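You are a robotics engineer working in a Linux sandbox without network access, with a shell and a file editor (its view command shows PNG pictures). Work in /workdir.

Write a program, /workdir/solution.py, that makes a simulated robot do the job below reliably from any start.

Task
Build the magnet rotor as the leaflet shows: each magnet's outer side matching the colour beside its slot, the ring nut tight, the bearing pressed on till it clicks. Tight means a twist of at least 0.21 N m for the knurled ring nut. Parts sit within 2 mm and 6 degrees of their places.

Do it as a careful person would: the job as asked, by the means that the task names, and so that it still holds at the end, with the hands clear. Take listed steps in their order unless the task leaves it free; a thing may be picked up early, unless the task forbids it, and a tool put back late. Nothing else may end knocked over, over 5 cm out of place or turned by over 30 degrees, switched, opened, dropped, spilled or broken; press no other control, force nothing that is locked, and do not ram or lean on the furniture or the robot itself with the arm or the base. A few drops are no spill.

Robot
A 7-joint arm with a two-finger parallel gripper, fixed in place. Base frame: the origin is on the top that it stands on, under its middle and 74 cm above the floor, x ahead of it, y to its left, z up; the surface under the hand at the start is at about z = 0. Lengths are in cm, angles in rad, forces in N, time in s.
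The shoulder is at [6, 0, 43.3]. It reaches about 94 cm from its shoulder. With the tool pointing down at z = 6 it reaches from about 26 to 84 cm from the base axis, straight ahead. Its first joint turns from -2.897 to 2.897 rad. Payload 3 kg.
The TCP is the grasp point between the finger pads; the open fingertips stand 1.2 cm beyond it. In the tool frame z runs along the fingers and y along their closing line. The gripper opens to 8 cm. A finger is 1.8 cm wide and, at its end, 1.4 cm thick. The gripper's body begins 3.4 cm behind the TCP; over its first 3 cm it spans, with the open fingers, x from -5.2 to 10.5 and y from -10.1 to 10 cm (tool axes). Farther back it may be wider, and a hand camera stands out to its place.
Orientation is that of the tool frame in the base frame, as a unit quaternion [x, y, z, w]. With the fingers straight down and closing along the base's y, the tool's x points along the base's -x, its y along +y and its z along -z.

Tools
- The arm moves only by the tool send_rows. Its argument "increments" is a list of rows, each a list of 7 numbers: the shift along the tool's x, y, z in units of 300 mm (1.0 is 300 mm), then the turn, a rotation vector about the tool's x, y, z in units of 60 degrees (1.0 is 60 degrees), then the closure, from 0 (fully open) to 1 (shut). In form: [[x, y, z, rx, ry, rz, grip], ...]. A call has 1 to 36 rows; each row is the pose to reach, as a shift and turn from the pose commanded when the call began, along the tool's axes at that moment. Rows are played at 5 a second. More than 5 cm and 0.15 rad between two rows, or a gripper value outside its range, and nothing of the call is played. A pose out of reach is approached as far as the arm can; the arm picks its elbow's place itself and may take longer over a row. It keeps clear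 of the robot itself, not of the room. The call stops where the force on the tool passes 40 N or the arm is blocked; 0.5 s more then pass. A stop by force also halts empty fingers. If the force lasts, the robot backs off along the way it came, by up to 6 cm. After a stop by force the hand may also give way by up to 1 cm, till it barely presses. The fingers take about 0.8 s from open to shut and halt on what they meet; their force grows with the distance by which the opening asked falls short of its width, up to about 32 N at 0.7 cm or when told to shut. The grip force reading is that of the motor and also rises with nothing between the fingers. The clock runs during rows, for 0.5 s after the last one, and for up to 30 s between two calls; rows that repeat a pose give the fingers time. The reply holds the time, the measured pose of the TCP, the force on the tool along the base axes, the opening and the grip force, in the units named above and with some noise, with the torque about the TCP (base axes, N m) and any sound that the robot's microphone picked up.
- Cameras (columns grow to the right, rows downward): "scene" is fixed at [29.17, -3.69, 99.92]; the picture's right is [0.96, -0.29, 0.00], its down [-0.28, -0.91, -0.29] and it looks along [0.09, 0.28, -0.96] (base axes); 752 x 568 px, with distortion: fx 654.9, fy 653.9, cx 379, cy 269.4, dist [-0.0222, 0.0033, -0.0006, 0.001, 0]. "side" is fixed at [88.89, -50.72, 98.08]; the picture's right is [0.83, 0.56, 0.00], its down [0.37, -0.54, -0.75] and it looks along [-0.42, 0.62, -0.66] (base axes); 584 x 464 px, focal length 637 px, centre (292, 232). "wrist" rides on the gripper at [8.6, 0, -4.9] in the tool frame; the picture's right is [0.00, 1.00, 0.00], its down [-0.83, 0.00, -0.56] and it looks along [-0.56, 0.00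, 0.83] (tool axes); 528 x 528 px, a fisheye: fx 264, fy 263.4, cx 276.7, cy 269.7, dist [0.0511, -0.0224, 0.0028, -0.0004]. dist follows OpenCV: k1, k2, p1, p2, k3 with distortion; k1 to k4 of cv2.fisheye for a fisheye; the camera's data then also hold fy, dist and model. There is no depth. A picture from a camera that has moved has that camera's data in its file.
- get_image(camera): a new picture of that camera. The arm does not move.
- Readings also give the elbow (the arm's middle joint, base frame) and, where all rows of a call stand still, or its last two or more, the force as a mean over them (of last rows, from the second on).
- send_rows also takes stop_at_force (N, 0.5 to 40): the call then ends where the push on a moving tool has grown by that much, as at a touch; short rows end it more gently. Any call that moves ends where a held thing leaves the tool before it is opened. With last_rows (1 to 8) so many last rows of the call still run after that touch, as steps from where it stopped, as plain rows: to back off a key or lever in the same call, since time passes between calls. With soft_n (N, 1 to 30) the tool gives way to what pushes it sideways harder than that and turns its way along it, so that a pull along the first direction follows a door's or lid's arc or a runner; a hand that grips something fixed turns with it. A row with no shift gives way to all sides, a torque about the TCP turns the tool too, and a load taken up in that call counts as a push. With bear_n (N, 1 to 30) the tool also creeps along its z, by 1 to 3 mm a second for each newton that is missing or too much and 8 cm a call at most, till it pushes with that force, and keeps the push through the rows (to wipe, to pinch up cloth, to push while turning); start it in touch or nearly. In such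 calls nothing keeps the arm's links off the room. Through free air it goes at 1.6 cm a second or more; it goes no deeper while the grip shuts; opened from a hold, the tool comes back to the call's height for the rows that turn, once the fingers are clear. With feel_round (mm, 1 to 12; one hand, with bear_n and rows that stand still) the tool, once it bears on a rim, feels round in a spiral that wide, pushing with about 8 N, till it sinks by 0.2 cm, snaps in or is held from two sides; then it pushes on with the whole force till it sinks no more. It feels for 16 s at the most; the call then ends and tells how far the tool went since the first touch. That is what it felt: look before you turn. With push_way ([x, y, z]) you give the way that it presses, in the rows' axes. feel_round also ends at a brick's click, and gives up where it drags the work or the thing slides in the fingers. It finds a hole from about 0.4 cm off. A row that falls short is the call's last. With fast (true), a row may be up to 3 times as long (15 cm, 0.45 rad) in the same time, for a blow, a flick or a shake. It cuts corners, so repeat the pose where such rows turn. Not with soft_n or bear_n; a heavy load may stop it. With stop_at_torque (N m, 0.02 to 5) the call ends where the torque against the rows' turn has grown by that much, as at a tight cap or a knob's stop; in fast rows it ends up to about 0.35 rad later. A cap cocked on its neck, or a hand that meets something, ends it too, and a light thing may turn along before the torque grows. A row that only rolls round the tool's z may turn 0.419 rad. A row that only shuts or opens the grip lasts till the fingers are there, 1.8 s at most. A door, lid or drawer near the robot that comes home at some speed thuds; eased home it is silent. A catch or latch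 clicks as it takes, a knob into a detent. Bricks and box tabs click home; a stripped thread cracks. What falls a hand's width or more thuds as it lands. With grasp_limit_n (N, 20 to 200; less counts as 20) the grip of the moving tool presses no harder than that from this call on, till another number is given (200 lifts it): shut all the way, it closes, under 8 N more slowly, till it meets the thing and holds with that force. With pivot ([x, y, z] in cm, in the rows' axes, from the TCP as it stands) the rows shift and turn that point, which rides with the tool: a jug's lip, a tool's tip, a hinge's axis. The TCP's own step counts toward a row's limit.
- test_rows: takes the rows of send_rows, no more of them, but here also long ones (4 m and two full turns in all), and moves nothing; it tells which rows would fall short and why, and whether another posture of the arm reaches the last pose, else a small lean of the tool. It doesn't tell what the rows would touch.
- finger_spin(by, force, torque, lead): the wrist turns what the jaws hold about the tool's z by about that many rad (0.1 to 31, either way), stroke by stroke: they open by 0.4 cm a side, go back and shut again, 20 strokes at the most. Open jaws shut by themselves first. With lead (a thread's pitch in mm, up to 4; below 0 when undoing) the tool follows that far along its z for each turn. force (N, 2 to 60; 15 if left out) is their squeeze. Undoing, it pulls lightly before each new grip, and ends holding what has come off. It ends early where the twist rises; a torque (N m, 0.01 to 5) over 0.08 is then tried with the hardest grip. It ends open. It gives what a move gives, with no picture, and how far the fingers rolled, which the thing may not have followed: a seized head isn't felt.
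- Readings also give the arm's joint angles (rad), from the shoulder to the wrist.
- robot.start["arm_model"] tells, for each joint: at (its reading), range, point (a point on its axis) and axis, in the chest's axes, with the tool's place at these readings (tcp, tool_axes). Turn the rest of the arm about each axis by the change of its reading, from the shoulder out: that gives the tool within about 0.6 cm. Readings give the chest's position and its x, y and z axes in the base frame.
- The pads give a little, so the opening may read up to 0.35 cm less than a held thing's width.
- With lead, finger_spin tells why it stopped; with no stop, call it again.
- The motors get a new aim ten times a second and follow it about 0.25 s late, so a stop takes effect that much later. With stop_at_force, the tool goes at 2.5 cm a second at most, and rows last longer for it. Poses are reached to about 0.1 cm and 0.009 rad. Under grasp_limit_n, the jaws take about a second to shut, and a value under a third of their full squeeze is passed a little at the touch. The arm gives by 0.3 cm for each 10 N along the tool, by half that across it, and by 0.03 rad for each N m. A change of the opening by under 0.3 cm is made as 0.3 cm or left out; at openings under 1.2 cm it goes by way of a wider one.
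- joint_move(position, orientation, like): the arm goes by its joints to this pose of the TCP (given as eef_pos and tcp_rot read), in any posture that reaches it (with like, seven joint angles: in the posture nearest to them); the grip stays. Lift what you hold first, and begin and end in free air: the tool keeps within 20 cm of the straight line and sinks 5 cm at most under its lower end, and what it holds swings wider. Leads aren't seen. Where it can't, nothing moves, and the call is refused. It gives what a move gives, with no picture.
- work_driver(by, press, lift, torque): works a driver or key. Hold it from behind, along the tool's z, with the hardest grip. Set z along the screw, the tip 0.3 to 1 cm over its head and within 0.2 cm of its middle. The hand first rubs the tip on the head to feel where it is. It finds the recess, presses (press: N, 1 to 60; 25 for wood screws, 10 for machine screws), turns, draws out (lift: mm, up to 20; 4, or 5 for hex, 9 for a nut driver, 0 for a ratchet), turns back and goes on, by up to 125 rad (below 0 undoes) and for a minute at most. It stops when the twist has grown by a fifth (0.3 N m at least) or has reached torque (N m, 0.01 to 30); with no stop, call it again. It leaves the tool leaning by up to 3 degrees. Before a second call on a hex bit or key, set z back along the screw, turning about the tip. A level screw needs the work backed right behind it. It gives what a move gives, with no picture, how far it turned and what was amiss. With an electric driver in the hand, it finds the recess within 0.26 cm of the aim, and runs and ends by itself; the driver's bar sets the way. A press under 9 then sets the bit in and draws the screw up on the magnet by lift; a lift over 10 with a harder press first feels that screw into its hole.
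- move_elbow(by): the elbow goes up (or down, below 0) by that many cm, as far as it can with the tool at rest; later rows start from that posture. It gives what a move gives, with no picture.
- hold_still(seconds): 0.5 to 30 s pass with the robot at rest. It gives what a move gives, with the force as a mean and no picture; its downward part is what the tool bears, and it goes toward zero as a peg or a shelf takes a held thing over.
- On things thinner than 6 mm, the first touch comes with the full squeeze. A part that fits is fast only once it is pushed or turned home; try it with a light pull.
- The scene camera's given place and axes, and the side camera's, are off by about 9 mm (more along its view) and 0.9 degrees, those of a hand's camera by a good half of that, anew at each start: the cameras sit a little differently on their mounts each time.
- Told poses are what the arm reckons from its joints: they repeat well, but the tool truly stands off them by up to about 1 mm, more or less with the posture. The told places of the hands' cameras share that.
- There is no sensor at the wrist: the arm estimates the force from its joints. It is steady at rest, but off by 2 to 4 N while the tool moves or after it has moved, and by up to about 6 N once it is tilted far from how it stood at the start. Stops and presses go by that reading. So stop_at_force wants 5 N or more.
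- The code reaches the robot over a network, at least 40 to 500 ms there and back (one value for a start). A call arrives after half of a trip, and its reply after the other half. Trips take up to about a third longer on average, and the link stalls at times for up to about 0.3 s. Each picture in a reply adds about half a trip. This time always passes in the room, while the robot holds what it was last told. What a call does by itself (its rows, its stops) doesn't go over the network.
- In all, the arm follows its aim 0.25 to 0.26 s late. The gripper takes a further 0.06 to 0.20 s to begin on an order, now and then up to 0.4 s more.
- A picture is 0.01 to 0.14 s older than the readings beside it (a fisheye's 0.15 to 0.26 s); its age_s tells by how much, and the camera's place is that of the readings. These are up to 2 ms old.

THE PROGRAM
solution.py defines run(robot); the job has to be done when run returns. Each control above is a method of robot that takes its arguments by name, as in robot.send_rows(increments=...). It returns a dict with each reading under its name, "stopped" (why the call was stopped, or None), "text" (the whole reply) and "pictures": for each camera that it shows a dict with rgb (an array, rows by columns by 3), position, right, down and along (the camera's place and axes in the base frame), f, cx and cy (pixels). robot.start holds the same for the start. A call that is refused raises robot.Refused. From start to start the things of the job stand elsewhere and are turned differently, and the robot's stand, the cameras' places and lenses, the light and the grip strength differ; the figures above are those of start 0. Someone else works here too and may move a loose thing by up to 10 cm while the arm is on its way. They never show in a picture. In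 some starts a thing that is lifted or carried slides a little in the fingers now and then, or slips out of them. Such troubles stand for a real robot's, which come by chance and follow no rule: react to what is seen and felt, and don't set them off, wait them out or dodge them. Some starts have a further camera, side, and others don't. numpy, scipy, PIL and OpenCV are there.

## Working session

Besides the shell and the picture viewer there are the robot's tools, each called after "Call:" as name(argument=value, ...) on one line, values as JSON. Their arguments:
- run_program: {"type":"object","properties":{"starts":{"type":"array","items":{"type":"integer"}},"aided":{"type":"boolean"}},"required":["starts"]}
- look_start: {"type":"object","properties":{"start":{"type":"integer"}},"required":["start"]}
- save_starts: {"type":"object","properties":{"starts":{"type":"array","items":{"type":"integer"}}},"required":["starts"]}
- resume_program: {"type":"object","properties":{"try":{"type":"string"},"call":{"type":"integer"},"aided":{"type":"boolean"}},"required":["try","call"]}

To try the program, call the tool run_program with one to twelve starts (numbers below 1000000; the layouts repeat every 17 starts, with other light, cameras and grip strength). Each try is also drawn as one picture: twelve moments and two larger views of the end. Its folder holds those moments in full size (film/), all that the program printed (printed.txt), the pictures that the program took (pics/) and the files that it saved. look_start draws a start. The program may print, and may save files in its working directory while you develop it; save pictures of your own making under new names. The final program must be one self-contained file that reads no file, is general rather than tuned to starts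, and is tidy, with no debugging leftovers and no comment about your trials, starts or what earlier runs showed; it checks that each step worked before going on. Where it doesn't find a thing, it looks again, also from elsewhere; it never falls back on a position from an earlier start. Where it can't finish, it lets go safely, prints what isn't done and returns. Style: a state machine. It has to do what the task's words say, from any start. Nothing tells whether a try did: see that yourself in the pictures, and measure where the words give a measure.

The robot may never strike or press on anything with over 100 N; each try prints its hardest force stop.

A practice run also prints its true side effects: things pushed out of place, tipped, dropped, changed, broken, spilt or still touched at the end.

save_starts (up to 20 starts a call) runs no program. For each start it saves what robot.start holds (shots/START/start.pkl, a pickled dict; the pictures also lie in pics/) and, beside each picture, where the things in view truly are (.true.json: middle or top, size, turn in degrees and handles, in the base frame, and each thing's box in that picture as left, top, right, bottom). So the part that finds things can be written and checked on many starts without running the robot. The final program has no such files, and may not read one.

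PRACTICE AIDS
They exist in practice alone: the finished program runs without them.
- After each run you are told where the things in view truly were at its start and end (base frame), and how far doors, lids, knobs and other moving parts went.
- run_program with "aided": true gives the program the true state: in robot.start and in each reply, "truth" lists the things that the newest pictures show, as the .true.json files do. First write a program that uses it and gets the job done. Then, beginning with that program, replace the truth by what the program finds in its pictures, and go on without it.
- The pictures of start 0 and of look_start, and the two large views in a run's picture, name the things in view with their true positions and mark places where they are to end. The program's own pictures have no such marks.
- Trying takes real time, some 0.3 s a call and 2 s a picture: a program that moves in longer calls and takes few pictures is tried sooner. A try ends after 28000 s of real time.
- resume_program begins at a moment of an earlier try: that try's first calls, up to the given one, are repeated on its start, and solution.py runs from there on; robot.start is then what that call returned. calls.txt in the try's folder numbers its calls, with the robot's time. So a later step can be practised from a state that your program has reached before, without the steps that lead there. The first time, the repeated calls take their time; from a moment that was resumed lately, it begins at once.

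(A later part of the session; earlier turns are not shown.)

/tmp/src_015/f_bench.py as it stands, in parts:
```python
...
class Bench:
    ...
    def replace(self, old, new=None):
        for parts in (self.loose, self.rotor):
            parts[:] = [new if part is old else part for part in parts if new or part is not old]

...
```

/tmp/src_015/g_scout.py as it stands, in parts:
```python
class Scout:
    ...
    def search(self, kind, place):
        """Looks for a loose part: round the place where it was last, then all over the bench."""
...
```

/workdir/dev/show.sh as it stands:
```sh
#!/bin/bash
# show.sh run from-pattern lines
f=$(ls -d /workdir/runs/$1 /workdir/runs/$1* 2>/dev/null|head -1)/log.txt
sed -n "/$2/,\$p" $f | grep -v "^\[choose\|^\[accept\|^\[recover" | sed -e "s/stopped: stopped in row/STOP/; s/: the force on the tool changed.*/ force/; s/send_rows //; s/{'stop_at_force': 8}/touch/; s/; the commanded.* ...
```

```bash
cd /workdir; cat /tmp/ed.py; ls /tmp/src_015; nproc; python dev/stats.py 015; dev/show.sh 016_start8 'tighten' 30; grep -h "finger_spin" runs/015_*/log.txt | cut -c1-260 | head -40
```

```text
def sub(f,a,b):
    f='/workdir/src/'+f; s=open(f).read(); assert s.count(a)==1,(f,a,s.count(a)); open(f,'w').write(s.replace(a,b))
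def between(f,a,b,new):
    f='/workdir/src/'+f; s=open(f).read(); i=s.index(a); j=s.index(b,i) if b else len(s); open(f,'w').write(s[:i]+new+s[j:])
a_head.py
b_shapes.py
b_things.py
c_arm.py
d_view.py
e_find.py
f_bench.py
g_scout.py
h_job.py
2
('approach', 'shaft', 0) 11 rej 0 q [0.5  0.58 0.64] like [1. 1. 1.] exy [0.08 0.11 0.18] ez [-0.07 -0.07 -0.07]
('approach', 'shaft', 1) 11 rej 0 q [0.5  0.57 0.63] like [0.99 1.   1.  ] exy [0.07 0.12 0.19] ez [-0.07 -0.07 -0.07]
('carry', 'shaft', 0) 14 rej 0 q [0.49 0.5  0.55] like [0.47 0.63 0.99] exy [0.06 0.15 0.18] ez [-0.23 -0.09 -0.03]
('carry', 'shaft', 1) 14 rej 0 q [0.48 0.5  0.56] like [0.55 0.84 1.  ] exy [0.08 0.12 0.21] ez [-0.19 -0.1   0.05]
('inspect', 'shaft', 0) 11 rej 0 q [0.59 0.62 0.67] like [0.82 0.97 1.  ] exy [0.07 0.13 0.13] ez [-0.06  0.    0.1 ]
('approach', 'core', 0) 11 rej 0 q [0.61 0.67 0.71] like [1. 1. 1.] exy [0.07 0.14 0.19] ez [0. 0. 0.]
('approach', 'core', 1) 11 rej 0 q [0.59 0.63 0.66] like [1. 1. 1.] exy [0.07 0.16 0.19] ez [0. 0. 0.]
('carry', 'core', 0) 10 rej 0 q [0.46 0.53 0.6 ] like [0.93 0.94 1.  ] exy [0.06 0.13 0.14] ez [-0.07  0.01  0.05]
('carry', 'core', 1) 10 rej 0 q [0.51 0.55 0.62] like [0.87 0.93 1.  ] exy [0.06 0.15 0.16] ez [-0.04  0.    0.03]
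('inspect', 'core', 0) 10 rej 0 q [0.61 0.64 0.67] like [0.94 0.99 1.  ] exy [0.06 0.13 0.2 ] ez [-0.04  0.01  0.08]
('approach', 'magnet', 0) 63 rej 0 q [0.48 0.64 0.82] like [0.64 0.64 0.81] exy [0.08 0.73 0.82] ez [-0.75 -0.05 -0.05]
('approach', 'magnet', 1) 63 rej 0 q [0.39 0.63 0.79] like [0.61 0.65 0.87] exy [0.08 0.75 0.81] ez [-0.75 -0.05 -0.05]
('carry', 'magnet', 0) 78 rej 0 q [0.52 0.66 0.78] like [0.43 0.55 0.74] exy [0.1  0.19 0.27] ez [-0.13 -0.04  0.2 ]
('approach', 'plate', 0) 6 rej 0 q [0.76 0.78 0.81] like [1. 1. 1.] exy [0.06 0.09 0.11] ez [0. 0. 0.]
('approach', 'plate', 1) 6 rej 0 q [0.68 0.71 0.77] like [1. 1. 1.] exy [0.05 0.1  0.12] ez [0. 0. 0.]
('carry', 'plate', 0) 6 rej 0 q [0.48 0.52 0.62] like [0.99 0.99 1.  ] exy [0.08 0.14 0.18] ez [-0.12  0.01  0.05]
('carry', 'plate', 1) 6 rej 0 q [0.64 0.64 0.68] like [0.99 0.99 1.  ] exy [0.04 0.12 0.17] ez [-0.05 -0.03  0.03]
('inspect', 'plate', 0) 6 rej 0 q [0.79 0.8  0.82] like [0.98 0.98 0.99] exy [0.06 0.19 0.23] ez [-0.01  0.04  0.13]
('approach', 'ring nut', 0) 7 rej 0 q [0.7  0.7  0.77] like [0.98 0.98 0.99] exy [0.09 0.2  0.25] ez [0. 0. 0.]
('approach', 'ring nut', 1) 7 rej 1 q [0.59 0.59 0.68] like [0.96 0.97 1.  ] exy [0.08 0.21 0.24] ez [0. 0. 0.]
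('carry', 'ring nut', 0) 6 rej 0 q [0.46 0.52 0.65] like [0.7  0.77 0.96] exy [0.11 0.14 0.14] ez [-0.09 -0.02  0.06]
('carry', 'ring nut', 1) 6 rej 0 q [0.49 0.54 0.64] like [0.7  0.74 0.96] exy [0.12 0.16 0.17] ez [-0.03 -0.01  0.04]
('inspect', 'ring nut', 0) 20 rej 0 q [0.55 0.61 0.66] like [0.84 0.88 0.96] exy [0.13 0.23 0.33] ez [-0.37 -0.17 -0.04]
('approach', 'bearing', 0) 6 rej 0 q [0.74 0.75 0.9 ] like [1. 1. 1.] exy [0.05 0.14 0.19] ez [0. 0. 0.]
('approach', 'bearing', 1) 6 rej 0 q [0.73 0.73 0.8 ] like [0.95 0.95 0.98] exy [0.05 0.13 0.19] ez [0. 0. 0.]
('carry', 'bearing', 0) 5 rej 0 q [0.57 0.59 0.63] like [0.96 0.98 1.  ] exy [0.08 0.14 0.15] ez [-0.04 -0.01  0.03]
('carry', 'bearing', 1) 5 rej 0 q [0.61 0.62 0.64] like [0.97 0.98 1.  ] exy [0.09 0.18 0.22] ez [-0.02  0.    0.02]
('inspect', 'bearing', 0) 10 rej 0 q [0.69 0.69 0.73] like [0.88 0.91 0.96] exy [0.07 0.17 0.19] ez [-0.03  0.02  0.08]
mount core {'t': 10}
mount magnet {'t': 31, 'ttttttt': 2, 'ttt': 7, 'tt': 9, 'tttt': 1, 'tttttt': 1}
mount plate {'t': 6}
mount ring nut {'t': 6}
mount bearing {'t': 3, 'tf': 2}
height shaft {'1.2': 8, '1.3': 3}
height core {'5.2': 6, '5.1': 4}
height magnet {'5.3': 12, '5.2': 24, '5.5': 12, '5.6': 2}
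height plate {'8.3': 1, '8.2': 4, '8.1': 1}
height ring nut {'9.4': 3, '8.9': 3, '9.3': 2, '8.8': 9, '8.7': 2, '9.2': 1}
height bearing {'10.7': 4, '10.6': 4, '10.5': 2}
[('start11', 'magnet', 'tb'), ('start12', 'magnet', 'tb'), ('start12', 'bearing', 'tbbb(snap)'), ('start13', 'magnet', 'tb'), ('start13', 'bearing', 'tbbb(snap)'), ('start2', 'magnet', 'tb'), ('start2', 'magnet', 'tb'), ('start2', 'bearing', 'tbb(snap)'), ('start3', 'magnet', 'tb'), ('start3', 'magnet', 'tb'), ('start3', 'bearing', 'tbb(snap)'), ('start5', 'magnet', 'tb'), ('start5', 'magnet', 'tb'), ('start6', 'magnet', 'tb'), ('start6', 'magnet', 'tb'), ('start6', 'bearing', 'tbbb(snap)'), ('start8', 'magnet', 'tb'), ('start8', 'magnet', 'tb'), ('start9', 'magnet', 'tb')]
    #340 t576 finger_spin {'by': 25, 'force': 15, 'torque': 0.3, 'lead': 1.0} p [34.01, -39.9, 10.66] F [0.2, -1.9, -2.2] gap 4.19 fingers rolled: 18.151
    #341 t638 finger_spin {'by': 25, 'force': 15, 'torque': 0.3, 'lead': 1.0} p [33.99, -39.94, 10.4] F [-0.2, -1.8, -0.2] gap 4.19 fingers rolled: 15.708
    #342 t675 finger_spin {'by': 25, 'force': 15, 'torque': 0.3, 'lead': 1.0} p [34.02, -39.89, 10.21] F [0.2, -1.4, -2.2] gap 4.19 stopped: the twist at the wrist rose to the torque asked for fingers rolled: 5.114
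    #361 t629 finger_spin {'by': 25, 'force': 15, 'torque': 0.3, 'lead': 1.0} p [39.98, 33.93, 10.86] F [0.0, 2.2, 1.0] gap 4.21 fingers rolled: 17.977
    #362 t690 finger_spin {'by': 25, 'force': 15, 'torque': 0.3, 'lead': 1.0} p [40.0, 34.0, 10.63] F [1.1, 1.5, 0.4] gap 4.21 fingers rolled: 15.708
    #363 t726 finger_spin {'by': 25, 'force': 15, 'torque': 0.3, 'lead': 1.0} p [39.99, 33.91, 10.59] F [0.7, 2.9, 1.7] gap 4.28 stopped: it turns too hard, or the strokes slip, at about 0.28 N m fingers rolled: 4.102
    #374 t767 finger_spin {'by': 25, 'force': 15, 'torque': 0.3, 'lead': 1.0} p [39.99, 33.97, 10.97] F [-0.4, 0.2, -0.5] gap 4.18 stopped: the twist at the wrist rose to the torque asked for fingers rolled: 2.321
    #395 t630 finger_spin {'by': 25, 'force': 15, 'torque': 0.3, 'lead': 1.0} p [39.96, 33.89, 10.81] F [-0.2, 0.6, 1.1] gap 4.21 fingers rolled: 17.977
    #396 t690 finger_spin {'by': 25, 'force': 15, 'torque': 0.3, 'lead': 1.0} p [39.98, 33.95, 10.64] F [0.6, -0.1, 0.2] gap 4.21 fingers rolled: 15.708
    #397 t726 finger_spin {'by': 25, 'force': 15, 'torque': 0.3, 'lead': 1.0} p [39.98, 33.95, 10.57] F [-1.7, 1.5, -0.2] gap 4.21 stopped: the twist at the wrist rose to the torque asked for fingers rolled: 4.224
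    #348 t659 finger_spin {'by': 25, 'force': 15, 'torque': 0.3, 'lead': 1.0} p [49.97, 24.02, 10.73] F [0.4, -1.0, -1.1] gap 4.22 fingers rolled: 18.151
    #349 t721 finger_spin {'by': 25, 'force': 15, 'torque': 0.3, 'lead': 1.0} p [50.03, 24.0, 10.51] F [1.0, -1.1, 0.2] gap 4.2 fingers rolled: 15.708
    #350 t757 finger_spin {'by': 25, 'force': 15, 'torque': 0.3, 'lead': 1.0} p [50.06, 23.93, 10.43] F [0.6, -0.2, 0.1] gap 4.2 stopped: the twist at the wrist rose to the torque asked for fingers rolled: 4.224
    #392 t826 finger_spin {'by': 25, 'force': 15, 'torque': 0.3, 'lead': 1.0} p [39.97, 34.0, 10.83] F [-1.3, 0.4, -0.2] gap 4.21 fingers rolled: 17.977
    #393 t888 finger_spin {'by': 25, 'force': 15, 'torque': 0.3, 'lead': 1.0} p [39.95, 34.03, 10.58] F [-0.4, 0.9, -0.3] gap 4.21 fingers rolled: 15.708
    #394 t934 finger_spin {'by': 25, 'force': 15, 'torque': 0.3, 'lead': 1.0} p [39.93, 33.98, 10.5] F [0.2, -0.2, -0.4] gap 4.2 stopped: the twist at the wrist rose to the torque asked for fingers rolled: 6.475
    #335 t630 finger_spin {'by': 25, 'force': 15, 'torque': 0.3, 'lead': 1.0} p [45.32, -11.34, 10.61] F [-3.1, 0.9, 2.0] gap 4.22 fingers rolled: 18.326
    #336 t691 finger_spin {'by': 25, 'force': 15, 'torque': 0.3, 'lead': 1.0} p [45.28, -11.32, 10.3] F [0.5, 1.8, 1.6] gap 4.22 fingers rolled: 15.708
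    #337 t755 finger_spin {'by': 25, 'force': 15, 'torque': 0.3, 'lead': 1.0} p [45.26, -11.34, 10.28] F [0.3, 1.1, 0.5] gap 4.19 fingers rolled: 8.221
    #338 t827 finger_spin {'by': 25, 'force': 15, 'torque': 0.3, 'lead': 1.0} p [45.31, -11.3, 10.3] F [0.6, 0.5, 2.0] gap 4.22 fingers rolled: 16.93
    #339 t892 finger_spin {'by': 25, 'force': 15, 'torque': 0.3, 'lead': 1.0} p [45.29, -11.27, 10.3] F [0.6, 1.1, 0.8] gap 4.26 fingers rolled: 7.959
    #350 t967 finger_spin {'by': 25, 'force': 15, 'torque': 0.3, 'lead': 1.0} p [45.3, -11.31, 11.02] F [0.5, 2.1, 2.0] gap 4.19 fingers rolled: 15.184
    #351 t1037 finger_spin {'by': 25, 'force': 15, 'torque': 0.3, 'lead': 1.0} p [45.24, -11.33, 10.95] F [1.2, 2.5, 2.8] gap 4.19 fingers rolled: 15.708
    #352 t1108 finger_spin {'by': 25, 'force': 15, 'torque': 0.3, 'lead': 1.0} p [45.23, -11.32, 10.87] F [0.7, 2.9, 0.3] gap 4.19 fingers rolled: 15.708
    #353 t1179 finger_spin {'by': 25, 'force': 15, 'torque': 0.3, 'lead': 1.0} p [45.28, -11.24, 10.87] F [0.2, 0.3, 0.7] gap 4.19 fingers rolled: 15.708
    #354 t1249 finger_spin {'by': 25, 'force': 15, 'torque': 0.3, 'lead': 1.0} p [45.3, -11.31, 10.86] F [2.3, 1.8, 1.0] gap 4.19 fingers rolled: 15.708
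    #365 t1327 finger_spin {'by': 25, 'force': 15, 'torque': 0.3, 'lead': 1.0} p [45.3, -11.18, 11.02] F [-1.1, 2.5, 1.2] gap 4.19 fingers rolled: 15.184
    #366 t1397 finger_spin {'by': 25, 'force': 15, 'torque': 0.3, 'lead': 1.0} p [45.23, -11.34, 11.01] F [-0.9, 1.6, 1.2] gap 4.19 fingers rolled: 15.708
    #367 t1467 finger_spin {'by': 25, 'force': 15, 'torque': 0.3, 'lead': 1.0} p [45.22, -11.33, 10.96] F [2.3, 2.6, 1.9] gap 4.19 fingers rolled: 15.708
    #368 t1538 finger_spin {'by': 25, 'force': 15, 'torque': 0.3, 'lead': 1.0} p [45.34, -11.32, 10.86] F [2.0, 3.4, 0.9] gap 4.19 fingers rolled: 15.708
    #369 t1608 finger_spin {'by': 25, 'force': 15, 'torque': 0.3, 'lead': 1.0} p [45.3, -11.33, 10.85] F [0.9, 0.4, 1.3] gap 4.19 fingers rolled: 15.708
    #384 t1690 finger_spin {'by': 25, 'force': 15, 'torque': 0.3, 'lead': 1.0} p [45.22, -11.34, 11.06] F [-0.9, 2.4, 0.3] gap 4.19 fingers rolled: 15.184
    #385 t1760 finger_spin {'by': 25, 'force': 15, 'torque': 0.3, 'lead': 1.0} p [45.35, -11.27, 11.1] F [-0.2, 1.6, 1.3] gap 4.19 fingers rolled: 15.708
    #386 t1830 finger_spin {'by': 25, 'force': 15, 'torque': 0.3, 'lead': 1.0} p [45.31, -11.31, 11.15] F [-0.9, 2.6, 0.8] gap 4.19 fingers rolled: 15.708
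    #387 t1901 finger_spin {'by': 25, 'force': 15, 'torque': 0.3, 'lead': 1.0} p [45.27, -11.33, 11.21] F [-0.5, 2.1, 1.1] gap 4.19 fingers rolled: 15.708
    #388 t1972 finger_spin {'by': 25, 'force': 15, 'torque': 0.3, 'lead': 1.0} p [45.29, -11.32, 11.16] F [-0.7, 3.5, 0.5] gap 4.19 fingers rolled: 15.708
    #401 t2051 finger_spin {'by': 25, 'force': 15, 'torque': 0.3, 'lead': 1.0} p [45.33, -11.2, 10.93] F [-1.0, 2.2, 0.6] gap 4.19 fingers rolled: 15.184
    #402 t2122 finger_spin {'by': 25, 'force': 15, 'torque': 0.3, 'lead': 1.0} p [45.25, -11.33, 10.77] F [-1.2, 1.3, 0.6] gap 4.19 fingers rolled: 15.708
    #403 t2193 finger_spin {'by': 25, 'force': 15, 'torque': 0.3, 'lead': 1.0} p [45.26, -11.32, 10.63] F [-0.4, 2.4, 0.0] gap 4.22 fingers rolled: 15.708
    #404 t2262 finger_spin {'by': 25, 'force': 15, 'torque': 0.3, 'lead': 1.0} p [45.38, -11.26, 10.57] F [-0.2, 0.3, 3.0] gap 4.22 fingers rolled: 15.708sed: can't read /workdir/runs/016_start8/log.txt: No such file or directory
```

```bash
cd /workdir; for d in runs/015_*; do echo "== $d"; grep -v "^$" $d/printed.txt | cut -c1-150 | head -14; done
```

```text
== runs/015_start0
  (0) approach: no free way for the arm
  (0) approach: no free way for the arm
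  (0) approach: no free way for the arm
  (0) approach: no free way for the arm
  (0) approach: no free way for the arm
  (0) approach: no free way for the arm
  (0) approach: no free way for the arm
  (0) approach: no free way for the arm
  (0) approach: no free way for the arm
Not done: shaft, core, magnet, magnet, magnet, magnet, magnet, magnet, plate, ring nut, bearing
time 66.4
== runs/015_start11
  (4) carry: the arm was stopped: the held thing left the tool; the commanded pose is now the measured one
  (6) carry: the slot is not empty
  (7) search: it is not to be found
  (7) search: it is not to be found
  (7) search: it is not to be found
  (7) search: it is not to be found
  (7) search: it is not to be found
  (7) search: the arm can't reach its aim
  (7) search: it is not to be found
  (7) search: it is not to be found
  (7) search: the arm can't reach its aim
Not done: magnet, plate, ring nut, bearing
time 781.7
== runs/015_start12
  (7) carry: the slot is not empty
The rotor is built.
time 733.1
== runs/015_start13
  (4) carry: the slot is not empty
  (4) carry: the slot is not empty
  (4) carry: the slot is not empty
  (4) carry: the slot is not empty
  (9) tighten: the ring nut did not come tight: it turns too hard, or the strokes slip, at about 0.28 N m
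  (10) carry: the arm was stopped: stopped in row 5: the held thing left the tool; the commanded pose is now the measured one
The rotor is built.
time 866.2
== runs/015_start2
  (4) carry: the slot is not empty
  (4) carry: the slot is not empty
  (7) mount: the magnet does not go on
The rotor is built.
time 805.2
== runs/015_start3
The rotor is built.
time 829.5
== runs/015_start4
  (3) carry: the slot is not empty
  (3) carry: the slot is not empty
  (3) carry: the slot is not empty
  (3) carry: the slot is not empty
  (3) carry: the slot is not empty
  (3) carry: the slot is not empty
  (3) carry: the slot is not empty
  (3) carry: the slot is not empty
  (3) carry: the slot is not empty
Not done: magnet, magnet, magnet, magnet, magnet, plate, ring nut, bearing
time 282.8
== runs/015_start5
  (2) carry: the arm was stopped: stopped in row 4: the held thing left the tool; the commanded pose is now the measured one
  (7) grasp: the fingers met something at the magnet
  (7) grasp: the fingers met something at the magnet
  (7) grasp: the fingers met something at the magnet
  (7) grasp: the fingers met something at the magnet
  (7) grasp: the fingers met something at the magnet
  (7) grasp: the fingers met something at the magnet
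  (7) grasp: the fingers met something at the magnet
  (7) grasp: the fingers met something at the magnet
  (7) grasp: the fingers met something at the magnet
Not done: magnet, plate, ring nut, bearing
time 637.9
== runs/015_start6
  (0) mount: the shaft does not go on
  (0) mount: the shaft does not go on
  (9) approach: the ring nut is not where it was
The rotor is built.
time 1016.4
== runs/015_start7
  (0) mount: the shaft does not go on
  (1) carry: the arm was stopped: the held thing left the tool; the commanded pose is now the measured one
  (1) search: no free way for the arm
  (1) search: no free way for the arm
  (1) search: no free way for the arm
  (1) search: no free way for the arm
  (1) search: no free way for the arm
  (1) search: no free way for the arm
  (1) search: no free way for the arm
  (1) search: no free way for the arm
Not done: core, magnet, magnet, magnet, magnet, magnet, magnet, plate, ring nut, bearing
time 563.0
== runs/015_start8
  (6) carry: the slot is not empty
  (9) tighten: the ring nut did not come tight: None
  (9) tighten: the ring nut did not come tight: None
  (9) tighten: the ring nut did not come tight: None
  (9) tighten: the ring nut did not come tight: None
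  (9) tighten: the ring nut did not come tight: None
  (9) tighten: the ring nut did not come tight: None
  (9) tighten: the ring nut did not come tight: None
  (9) tighten: the ring nut did not come tight: None
  (9) tighten: the ring nut did not come tight: None
Not done: ring nut, bearing
time 3772.9
== runs/015_start9
  (5) carry: the slot is not empty
  (5) carry: the slot is not empty
  (5) carry: the slot is not empty
  (5) carry: the slot is not empty
  (5) carry: the slot is not empty
  (5) carry: the slot is not empty
  (5) carry: the slot is not empty
  (5) carry: the slot is not empty
  (5) carry: the slot is not empty
Not done: magnet, magnet, magnet, plate, ring nut, bearing
time 388.2
```

```bash
cd /workdir; ls runs/016_start8; cat runs/016_start8/printed.txt | cut -c1-220 | head -30; cat solution.py | head -40
```

```text
calls.txt
film
film.png
printed.txt
solution.py
start t691 z 10.3 T [-0.2, -0.04, -0.02] gap 4.22 grip 0.1 j7 1.848  15.708 
spin t729 z 10.3 T [-0.18, -0.17, 0.1] gap 4.19 grip 0.0 j7 0.562 the twist at the wrist rose to the torque asked for 4.66 
time: 728.9
eef_pos: [45.26, -11.25, 10.3]
tcp_rot: [0.615, 0.789, 0.003, 0.005]
ft_force: [-1.4, 1.7, 0.9]
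mean force: [-1.25, 1.78, 1.0]
torque: [-0.18, -0.17, 0.1]
finger_gap: 4.19
grasp_force: 0.0
joint angles: [0.002, 0.449, -0.148, 2.597, 0.634, 0.11, 0.562]
elbow: [27.1, -1.19, 68.2]
chest position: [0.01, -0.02, 43.3]
chest axes: [[1.0, 0.0, 0.0], [0.0, 1.0, 0.0], [0.0, 0.0, 1.0]]
fingers rolled: 4.66
strokes: 4
stopped: the twist at the wrist rose to the torque asked for
open t731 z 10.29 T [-0.2, -0.19, 0.11] gap 4.19 grip 0.1 j7 0.562   
shut t733 z 10.3 T [-0.2, -0.21, 0.11] gap 2.69 grip 38.6 j7 0.562   
turn t735 z 10.29 T [-0.24, -0.09, 0.26] gap 2.69 grip 38.2 j7 0.628   
turn t736 z 10.29 T [-0.2, -0.01, 0.26] gap 2.69 grip 37.6 j7 0.716   
turn t738 z 10.3 T [-0.03, 0.12, 0.25] gap 2.69 grip 37.8 j7 0.785   
rest t740 z 10.3 T [-0.04, 0.12, 0.22] gap 2.66 grip 38.4 j7 0.785   
open t742 z 10.29 T [-0.16, 0.03, 0.01] gap 4.16 grip 0.1 j7 0.792   
turn open t743 z 10.29 T [-0.1, -0.1, 0.04] gap 4.16 grip 0.0 j7 0.869   
back t745 z 10.29 T [-0.24, 0.0, -0.01] gap 4.16 grip 0.0 j7 0.56   
open t746 z 10.29 T [-0.25, 0.01, -0.01] gap 4.19 grip 0.1 j7 0.562   
shut t749 z 10.3 T [-0.2, -0.03, -0.04] gap 2.69 grip 38.2 j7 0.565   
turn t751 z 10.29 T [-0.11, -0.02, 0.19] gap 2.69 grip 38.5 j7 0.63   
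turn t752 z 10.29 T [-0.13, -0.03, 0.22] gap 2.69 grip 37.8 j7 0.712   
import numpy as np
def run(robot):
    def row(rz=0,g=1.0,z=0): return [0,0,z/30,0,0,rz/(np.pi/3),g]
    def show(tag,r): print(tag, f"t{r['time']:.0f} z {r['eef_pos'][2]} T {r['torque']} gap {r['finger_gap']} grip {r['grasp_force']} j7 {r['joint angles'][6]}", r['stopped'] or '', r.get('fingers rolled',''), r.get('heard') or '')
    show('start',robot.start)
    r=robot.finger_spin(by=25,force=15,torque=0.25,lead=1.0); show('spin',r); print(r['text'][-500:])
    for k in range(2):
        show('open',robot.send_rows(increments=[row(g=0.48)]*5))
        show('shut',robot.send_rows(increments=[row()]*8))
        for i in range(3):
            show('turn',robot.send_rows(increments=[row(0.02*j) for j in range(1,6)]))
        show('rest',robot.send_rows(increments=[row()]*5))
        show('open',robot.send_rows(increments=[row(g=0.48)]*5))
        show('turn open',robot.send_rows(increments=[row(0.02*j,0.48) for j in range(1,6)]))
        show('back',robot.send_rows(increments=[row(-0.1*j,0.48) for j in range(1,5)]))
    show('shut',robot.send_rows(increments=[row()]*8))
    for tq in (0.15,0.2,0.25,0.3):
        show(f'stop{tq}',robot.send_rows(increments=[row(0.015*j) for j in range(1,16)],stop_at_torque=tq))
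        robot.send_rows(increments=[row(g=0.48)]*4); robot.send_rows(increments=[row(-0.1*j,0.48) for j in range(1,3)]); robot.send_rows(increments=[row()]*8)
```

```bash
cd /workdir; dev/show.sh 015_start6 '^\[carry\] shaft' 62 | cut -c1-150; echo; dev/show.sh 015_start7 '^\[carry\] shaft' 42 | cut -c1-150
```

```text
[carry] shaft 0 t122 call 39 p [35.87 43.39 12.39] yaw -120 lean 0.00 gap 1.03
s12 INHAND shaft true [0.07 0.06 4.85] tilt 0 model [-0.03 0. 4.97] gap 1.03
 refit shaft n1 q 0.58 like 0.50 moved [ 0.06 -0.08 0. ] at [40.07 33.98 6.55] err [-0.04 -0.02 -0.12] 
s13 INHAND shaft true [ 0.08 -0.01 4.85] tilt 0 model [0.03 0.08 4.97] gap 1.03
 refit shaft n1 q 0.58 like 0.77 moved [0.01 0.04 0. ] at [40.07 33.95 4.45] err [-0.04 -0.05 -0.12] 
[mount] shaft 0 t134 call 46 p [40.01 33.99 14.85] yaw -0 lean -0.00 gap 1.03
 #52 t144 touch p [39.98, 34.12, 13.39] F [0.2, 0.5, -0.1] gap 1.03 STOP 5 force
 #53 t146 {'bear_n': 4} p [40.0, 34.05, 13.39] F [-0.5, 0.3, 1.9] gap 1.03
 #54 t149 {'bear_n': 4} p [39.96, 34.16, 13.37] F [-0.5, 0.3, 2.9] gap 1.03
 #55 t152 {'bear_n': 4} p [40.01, 34.13, 13.36] F [-0.4, -0.2, 2.5] gap 1.03
 #56 t155 {'bear_n': 4} p [40.02, 34.18, 13.36] F [0.3, 1.0, 1.7] gap 1.03
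 #57 t157 {'bear_n': 4} p [40.09, 33.97, 13.36] F [-0.5, 1.1, 0.8] gap 1.03
 #58 t160 {'bear_n': 4} p [40.04, 34.17, 13.37] F [1.2, 0.0, -0.7] gap 1.03
 #59 t163 {'bear_n': 4} p [40.08, 34.06, 13.26] F [0.1, 1.3, 3.2] gap 1.03
 #60 t166 {'bear_n': 4} p [40.0, 34.06, 13.31] F [0.5, 0.5, 0.7] gap 1.03
 #61 t168 {'bear_n': 4} p [40.07, 33.99, 13.32] F [-0.4, 0.5, 0.9] gap 1.03
 #62 t171 {'bear_n': 4} p [39.95, 33.97, 13.33] F [0.6, 1.4, -0.1] gap 1.03
 #63 t173 {'bear_n': 6} p [40.02, 34.03, 13.32] F [0.1, 0.6, 2.9] gap 1.03
 #64 t175 {'bear_n': 6} p [40.04, 34.04, 13.32] F [-0.1, 0.4, 5.1] gap 1.03
 #65 t177 {'bear_n': 10} p [40.09, 34.08, 13.3] F [-0.8, 0.0, 9.8] gap 1.03
 TROUBLE the shaft does not go on
[carry] shaft 0 t180 call 67 p [40.09 34.16 16.97] yaw 154 lean -0.00 gap 1.03
s14 INHAND shaft true [-0.06 -0.04 4.77] tilt 1 model [0.04 0.04 4.97] gap 1.03
 refit shaft n1 q 0.60 like 0.96 moved [-0.14 0.08 0. ] at [39.85 34.09 6.57] err [-0.05 -0. -0.2 ] dyaw -0 tilt 1 
s15 INHAND shaft true [-0.02 -0.09 4.86] tilt 1 model [-0.11 -0.04 4.97] gap 1.03
 refit shaft n1 q 0.57 like 1.00 moved [0.05 0.01 0. ] at [39.86 34.15 4.46] err [-0.04 -0.04 -0.11] dyaw -0 tilt 1 
[mount] shaft 0 t191 call 72 p [39.92 34.12 14.86] yaw 0 lean 0.00 gap 1.03
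 #78 t201 touch p [40.07, 34.06, 13.34] F [0.9, 0.8, -0.5] gap 1.03 STOP 6 force
 #79 t203 {'bear_n': 4} p [40.07, 33.99, 13.32] F [0.6, -0.7, 0.4] gap 1.03
 #80 t206 {'bear_n': 4} p [40.06, 33.99, 13.31] F [0.7, -0.2, 3.9] gap 1.03
 #81 t209 {'bear_n': 4} p [39.89, 33.98, 13.32] F [-0.1, 0.7, -0.1] gap 1.03
 #82 t212 {'bear_n': 4} p [40.01, 34.02, 13.31] F [-0.8, 0.2, 1.9] gap 1.03
 #83 t214 {'bear_n': 4} p [39.91, 33.99, 13.31] F [0.5, -0.2, 0.2] gap 1.03
 #84 t217 {'bear_n': 4} p [39.93, 34.05, 13.32] F [-0.1, 1.1, 2.5] gap 1.03
 #85 t220 {'bear_n': 4} p [39.95, 34.05, 13.31] F [-0.2, 0.4, -0.7] gap 1.03
 #86 t222 {'bear_n': 4} p [39.9, 34.13, 13.3] F [0.0, 1.6, -0.4] gap 1.03
 #87 t225 {'bear_n': 4} p [39.95, 34.13, 13.3] F [-0.5, 0.6, 2.5] gap 1.03
 #88 t228 {'bear_n': 4} p [39.97, 34.15, 13.29] F [1.0, 1.0, 0.1] gap 1.03
 #89 t230 {'bear_n': 6} p [39.96, 34.12, 13.29] F [1.5, 1.4, 2.7] gap 1.03
 #90 t232 {'bear_n': 6} p [39.96, 34.11, 13.29] F [1.4, 1.2, 3.4] gap 1.03
 #91 t234 {'bear_n': 10} p [40.0, 34.14, 13.29] F [0.9, 1.0, 8.2] gap 1.03
 TROUBLE the shaft does not go on
[carry] shaft 0 t237 call 93 p [39.98 34.21 16.97] yaw 154 lean -0.01 gap 1.03
s16 INHAND shaft true [ 0.29 -0.1 4.74] tilt 3 model [-0.06 -0.05 4.97] gap 1.03
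 refit shaft n1 q 0.52 like 0.93 moved [0.25 0.06 0. ] at [40.22 34.12 6.54] err [-0.1 0.01 -0.23] dyaw -0 tilt 3 
s17 INHAND shaft true [ 0.17 -0.12 4.78] tilt 3 model [ 0.19 -0.12 4.97] gap 1.03
 refit shaft n1 q 0.51 like 1.00 moved [-0.02 -0.05 0. ] at [40.2 34.04 4.48] err [-0. -0.05 -0.19] dyaw 0 tilt 3 
[mount] shaft 0 t248 call 98 p [40.03 33.99 14.88] yaw 0 lean 0.00 gap 1.03
 #100 t252 touch p [39.77, 33.98, 13.27] F [-0.1, 0.8, -2.3] gap 1.03 STOP 6 force
 #101 t255 {'bear_n': 4} p [39.9, 34.13, 13.27] F [0.3, 0.9, 3.2] gap 1.03
 #102 t258 {'bear_n': 4} p [39.79, 34.09, 13.28] F [0.2, 0.5, -0.2] gap 1.03
 #103 t261 {'bear_n': 4} p [39.86, 34.22, 13.24] F [1.0, 0.2, -0.1] gap 1.03
 #104 t263 {'bear_n': 4} p [39.89, 34.23, 13.21] F [0.6, 0.3, -0.7] gap 1.03
 #105 t266 {'bear_n': 4} p [40.03, 34.23, 13.18] F [0.5, 1.1, 1.7] gap 1.03
 #106 t269 {'bear_n': 4} p [39.94, 34.23, 12.96] F [0.4, 0.8, -2.1] gap 1.03
 #107 t271 {'bear_n': 6} p [40.02, 34.24, 11.53] F [-0.2, 1.0, -2.8] gap 1.03
[inspect] shaft 0 t272 call 108 p [40.03 34.22 11.54] yaw -123 lean 0.01 gap 1.73
s18s19 refit shaft n2 q 0.66 like 1.00 moved [ 0.01 -0.06 0.06] at [40.01 34.01 1.26] err [ 0.01 0.01 -0.01] 
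 height 1.2646581842158011 at [40. 34.07 1.2 ] err [-0. 0.07 -0.07] 
[approach] core 1 t277 call 112 p [41.95 37.2 17.41] yaw -123 lean 0.00 gap 1.73
s20 refit core n1 q 0.76 like 1.00 moved [-0.01 -0.04 0. ] at [29.14 20.43 0. ] err [0.04 0.03 0. ] 
s21 refit core n2 q 0.73 like 1.00 moved [-0. 0. 0.] at [29.14 20.43 0. ] err [0.04 0.03 0. ] 

[carry] shaft 0 t120 call 39 p [31.2 42.2 12.38] yaw -120 lean 0.00 gap 1.03
s12 INHAND shaft true [-0.04 -0.05 4.9 ] tilt 0 model [ 0. -0.01 5. ] gap 1.03
 refit shaft n1 q 0.60 like 1.00 moved [ 0.01 -0.02 0. ] at [30.04 29.06 6.57] err [ 0.05 -0.05 -0.1 ] 
s13 INHAND shaft true [-0. -0. 4.96] tilt 0 model [0.01 0. 5. ] gap 1.03
 refit shaft n1 q 0.63 like 1.00 moved [ 0.09 -0.02 0. ] at [30.09 29.09 4.53] err [ 0.1 -0.03 -0.04] 
[mount] shaft 0 t129 call 44 p [30.03 29.08 14.96] yaw -0 lean 0.01 gap 1.03
 #46 t133 touch p [29.96, 29.08, 13.41] F [0.4, -1.9, -0.2] gap 1.03 STOP 5 force
 #47 t136 {'bear_n': 4} p [29.9, 29.12, 13.4] F [1.0, -3.1, 3.4] gap 1.03
 #48 t139 {'bear_n': 4} p [29.95, 29.11, 13.39] F [1.1, -1.4, 3.3] gap 1.03
 #49 t141 {'bear_n': 4} p [29.96, 29.2, 13.4] F [2.6, -3.7, 3.7] gap 1.03
 #50 t144 {'bear_n': 4} p [29.99, 29.1, 13.4] F [2.7, -2.2, 0.1] gap 1.03
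 #51 t146 {'bear_n': 4} p [30.08, 29.16, 13.4] F [1.4, -0.9, -0.7] gap 1.03
 #52 t149 {'bear_n': 4} p [30.04, 29.14, 13.4] F [2.5, -0.9, 0.2] gap 1.03
 #53 t152 {'bear_n': 4} p [30.11, 29.18, 13.4] F [-0.1, -2.1, 2.9] gap 1.03
 #54 t154 {'bear_n': 4} p [30.08, 29.03, 13.39] F [1.5, -2.1, 0.2] gap 1.03
 #55 t157 {'bear_n': 4} p [30.13, 29.07, 13.37] F [2.7, -1.7, 3.2] gap 1.03
 #56 t160 {'bear_n': 4} p [30.07, 28.99, 13.36] F [-0.1, 0.5, 0.8] gap 1.03
 #57 t162 {'bear_n': 6} p [30.08, 28.99, 13.36] F [0.6, 0.9, 3.0] gap 1.03
 #58 t164 {'bear_n': 6} p [30.07, 28.98, 13.36] F [1.2, 0.7, 3.5] gap 1.03
 #59 t166 {'bear_n': 10} p [30.13, 29.04, 13.35] F [1.0, -0.7, 8.8] gap 1.03
 TROUBLE the shaft does not go on
[carry] shaft 0 t168 call 61 p [30.15 29.08 17.02] yaw 154 lean 0.00 gap 1.03
s14 INHAND shaft true [ 0.21 -0.03 4.91] tilt 3 model [0.1 0.02 5. ] gap 1.03
 refit shaft n1 q 0.49 like 0.99 moved [0.14 0.04 0. ] at [30.13 29.06 6.58] err [ 0.03 -0.01 -0.09] dyaw -0 tilt 3 
s15 INHAND shaft true [ 0.2 -0.12 4.86] tilt 3 model [ 0.24 -0.02 5. ] gap 1.03
 refit shaft n1 q 0.48 like 1.00 moved [-0.03 0.03 0. ] at [30.11 29.11 4.53] err [ 0.01 -0.07 -0.14] dyaw -0 tilt 3 
[mount] shaft 0 t178 call 66 p [29.92 29.09 14.96] yaw -0 lean 0.00 gap 1.03
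 #71 t186 touch p [29.82, 29.0, 13.36] F [0.0, -1.5, -3.3] gap 1.03 STOP 5 force
 #72 t188 {'bear_n': 4} p [29.81, 29.08, 13.34] F [0.3, -0.9, 0.5] gap 1.03
 #73 t191 {'bear_n': 4} p [29.75, 29.14, 13.34] F [0.1, 0.4, -0.9] gap 1.03
 #74 t194 {'bear_n': 4} p [29.91, 29.24, 13.33] F [1.2, 0.4, 1.1] gap 1.03
 #75 t196 {'bear_n': 4} p [29.95, 29.22, 13.3] F [0.0, -2.2, -1.2] gap 1.03
 #76 t199 {'bear_n': 4} p [29.95, 29.35, 13.3] F [-1.6, -2.7, 1.6] gap 1.03
 #77 t202 {'bear_n': 4} p [30.08, 29.2, 13.23] F [-0.8, -1.9, -0.4] gap 1.03
 #78 t204 {'bear_n': 4} p [30.12, 29.17, 12.93] F [0.1, -0.2, -2.3] gap 1.03
 #79 t206 {'bear_n': 6} p [30.08, 29.2, 11.78] F [1.6, -1.0, -2.3] gap 1.03
 #80 t208 {'bear_n': 6} p [30.13, 29.22, 11.56] F [1.0, -3.1, 4.0] gap 1.03
[inspect] shaft 0 t210 call 81 p [30.13 29.22 11.56] yaw -144 lean 0.01 gap 1.73
s16s17 refit shaft n2 q 0.67 like 1.00 moved [-0.01 -0.07 0.09] at [30. 29. 1.29] err [-0. -0. 0.02] 
 height 1.2943900970419984 at [30.01 29.07 1.2 ] err [ 0.01 0.07 -0.07] 
[approach] core 1 t215 call 86 p [32.99 31.29 17.52] yaw -144 lean 0.01 gap 1.73
s18 refit core n1 q 0.73 like 1.00 moved [-0.01 -0.02 0. ] at [33.64 14.03 0. ] err [0.04 0.03 0. ] 
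```

```bash
cd /workdir; python - <<'E'
import re,glob
for f in sorted(glob.glob('runs/015_*/log.txt')):
    L=open(f).read().split('\n'); 
    for i,l in enumerate(L):
        if l.startswith('[mount] magnet'):
            j=i+1
            while not L[j].startswith('['): j+=1
            T=[x for x in L[i+1:j] if 'stop_at_force' in x]
            if len(T)>=3:
                inh=[x for x in L[i-8:i] if 'INHAND' in x][-1]
                print(f.split('/')[1][4:], re.sub(r' cpu\d+ call \d+','',l)[8:], re.sub(r'\s+',' ',inh)[14:])
                print('     ',' | '.join(re.search(r'p \[(.*?)\]',x)[1].replace(',','')+('*' if 'stopped' in x else '') for x in T))
E
grep -h "sightings" runs/015_*/log.txt | awk '{print $2,$3,$4,$5,$6,$7}' | sed 's/ at.*//' | grep -v "fixture\|leaflet" | sort | awk '{k=$1; a[k]=a[k]" "$3$4} END{for(k in a) print k,a[k]}' | cut -c1-260
```

```text
start11 magnet 3 t267 p [38.13 29.62 12.85] yaw -135 lean 0.00 gap 1.51  true [0.04 0. 1.85] tilt 0 model [ 0.26 -0.06 1.77] gap 1.51
      38.32 29.83 11.6* | 38.36 29.88 11.6* | 38.26 29.71 11.51* | 38.38 29.78 11.59* | 38.22 29.85 11.56* | 38.46 30.01 11.57* | 38.16 29.66 9.72
start11 magnet 5 t406 p [37.56 31.64 12.92] yaw 164 lean -0.01 gap 1.51  true [-0.04 0.07 1.72] tilt 0 model [-0.01 -0.01 1.75] gap 1.51
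      37.6 31.7 11.24* | 37.76 31.66 11.33* | 37.59 31.66 9.71
start13 magnet 2 t193 p [38.92 32.27 12.92] yaw -120 lean -0.00 gap 1.51  true [ 0.07 -0.01 1.72] tilt 0 model [ 0.05 -0.05 1.76] gap 1.51
      39.0 32.3 11.2* | 39.01 32.38 11.26* | 38.92 32.21 11.35* | 39.09 32.29 9.96*
start13 magnet 5 t343 p [37.95 33.92 12.88] yaw -179 lean -0.00 gap 1.51  true [ 0.05 -0.02 1.68] tilt 0 model [ 0. -0.02 1.78] gap 1.51
      37.95 34.02 11.3* | 38.01 34.04 11.37* | 37.93 33.94 9.64
start2 magnet 7 t415 p [40.91 32.13 12.88] yaw 118 lean -0.00 gap 1.51  true [-0.02 -0.02 1.68] tilt 0 model [-0.11 0.03 1.73] gap 1.51
      40.88 32.24 11.27* | 40.93 32.23 11.24* | 40.84 32.38 11.38* | 40.74 32.17 11.36* | 41.0 32.35 11.27* | 41.0 32.05 11.36* | 40.75 32.46 11.35*
start3 magnet 3 t264 p [47.93 24.08 12.88] yaw -180 lean -0.00 gap 1.51  true [0.03 0.03 1.68] tilt 0 model [ 0.02 -0.05 1.73] gap 1.51
      48.02 24.16 11.32* | 48.11 24.11 11.39* | 47.93 24.12 9.74
start3 magnet 4 t323 p [48.99 22.32 12.89] yaw -120 lean -0.00 gap 1.51  true [ 0.01 -0.02 1.69] tilt 0 model [ 0.01 -0.02 1.76] gap 1.51
      49.01 22.34 11.28* | 48.99 22.53 11.39* | 48.91 22.28 9.63
start5 magnet 2 t260 p [54.22 -3.64 12.86] yaw -166 lean -0.01 gap 1.51  true [ 0.02 -0.06 1.66] tilt 0 model [-0.21 -0.02 1.76] gap 1.51
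      54.22 -3.68 11.36* | 54.27 -3.7 11.23* | 53.95 -3.71 11.38* | 54.16 -3.78 11.38* | 54.15 -3.59 11.35* | 54.29 -3.68 9.63
start5 magnet 5 t465 p [50.88 -2.73 12.83] yaw 135 lean -0.00 gap 1.51  true [ 0. -0.11 1.93] tilt 0 model [0.22 0.04 1.71] gap 1.51
      50.96 -2.91 11.6* | 51.1 -2.97 11.61* | 50.87 -2.79 9.71
start6 magnet 3 t398 p [38.92 32.25 12.88] yaw -121 lean -0.00 gap 1.51  true [ 0.05 -0. 1.68] tilt 0 model [ 0.01 -0.05 1.75] gap 1.51
      38.94 32.26 11.24* | 39.0 32.39 11.37* | 38.87 32.26 9.78
start9 magnet 2 t220 p [39.   32.28 12.89] yaw -119 lean -0.00 gap 1.52  true [-0.02 0.01 1.69] tilt 0 model [ 0.03 -0.05 1.75] gap 1.52
      39.02 32.27 11.24* | 39.04 32.37 11.3* | 38.98 32.23 9.67
core  [] [] [] [] [] [] [] [] [0.55,0.01, [0.58,0.02, [0.59,0.01, [0.61,0.04, [0.62,0.03, [0.64,0.02, [0.67,0.02, [0.69,0.01] [0.71,0.01, [0.71,0.01] [0.75,0.02, [0.77,0.01,
stand  [0.55,0.05, [0.57,0.09, [0.6,0.48, [0.62,0.02, [0.63,0.08, [0.64,0.05, [0.64,0.05] [0.64,0.12, [0.64,0.28, [0.65,0.04, [0.65,0.36, [0.69,0.02,
shaft  [0.49,0.09, [0.5,0.14, [0.53,0.13, [0.54,0.12, [0.58,0.1, [0.59,0.13, [0.6,0.11, [0.61,0.09, [0.62,0.11, [0.62,0.12, [0.63,0.17, [0.67,0.15,
plate  [0.74] [0.78] [0.8,0.03, [0.8,0.04, [0.81] [0.82] [0.83,0.05] [0.83] [0.88] [0.89,0.03, [0.8] [0.9]
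ring  n2[0.74, n9[0.63, n9[0.64, n9[0.66, n9[0.68, n9[0.7, n9[0.7, n9[0.73, n9[0.74, n9[0.74, n9[0.75, n9[0.8, n9[0.85,
magnet  [0.32] [] [] [] [] [] [] [] [] [] [] [] [] [] [] [] []
bearing  [0.81] [0.49,0.13, [0.51,0.09, [0.54,0.08, [0.54,0.38, [0.55,0.08, [0.57,0.02] [0.57,0.03] [0.57,0.06, [0.65,0.1, [0.66,0.24, [0.69,0.11, [0.69]
rack  [0.5,0.07, [0.52,0.19, [0.52,0.37, [0.53,0.13, [0.53,0.13, [0.53,0.15, [0.56,0.11, [0.58,0.07, [0.58,0.1, [0.59,0.17, [0.63,0.21, [0.64,0.17,
```

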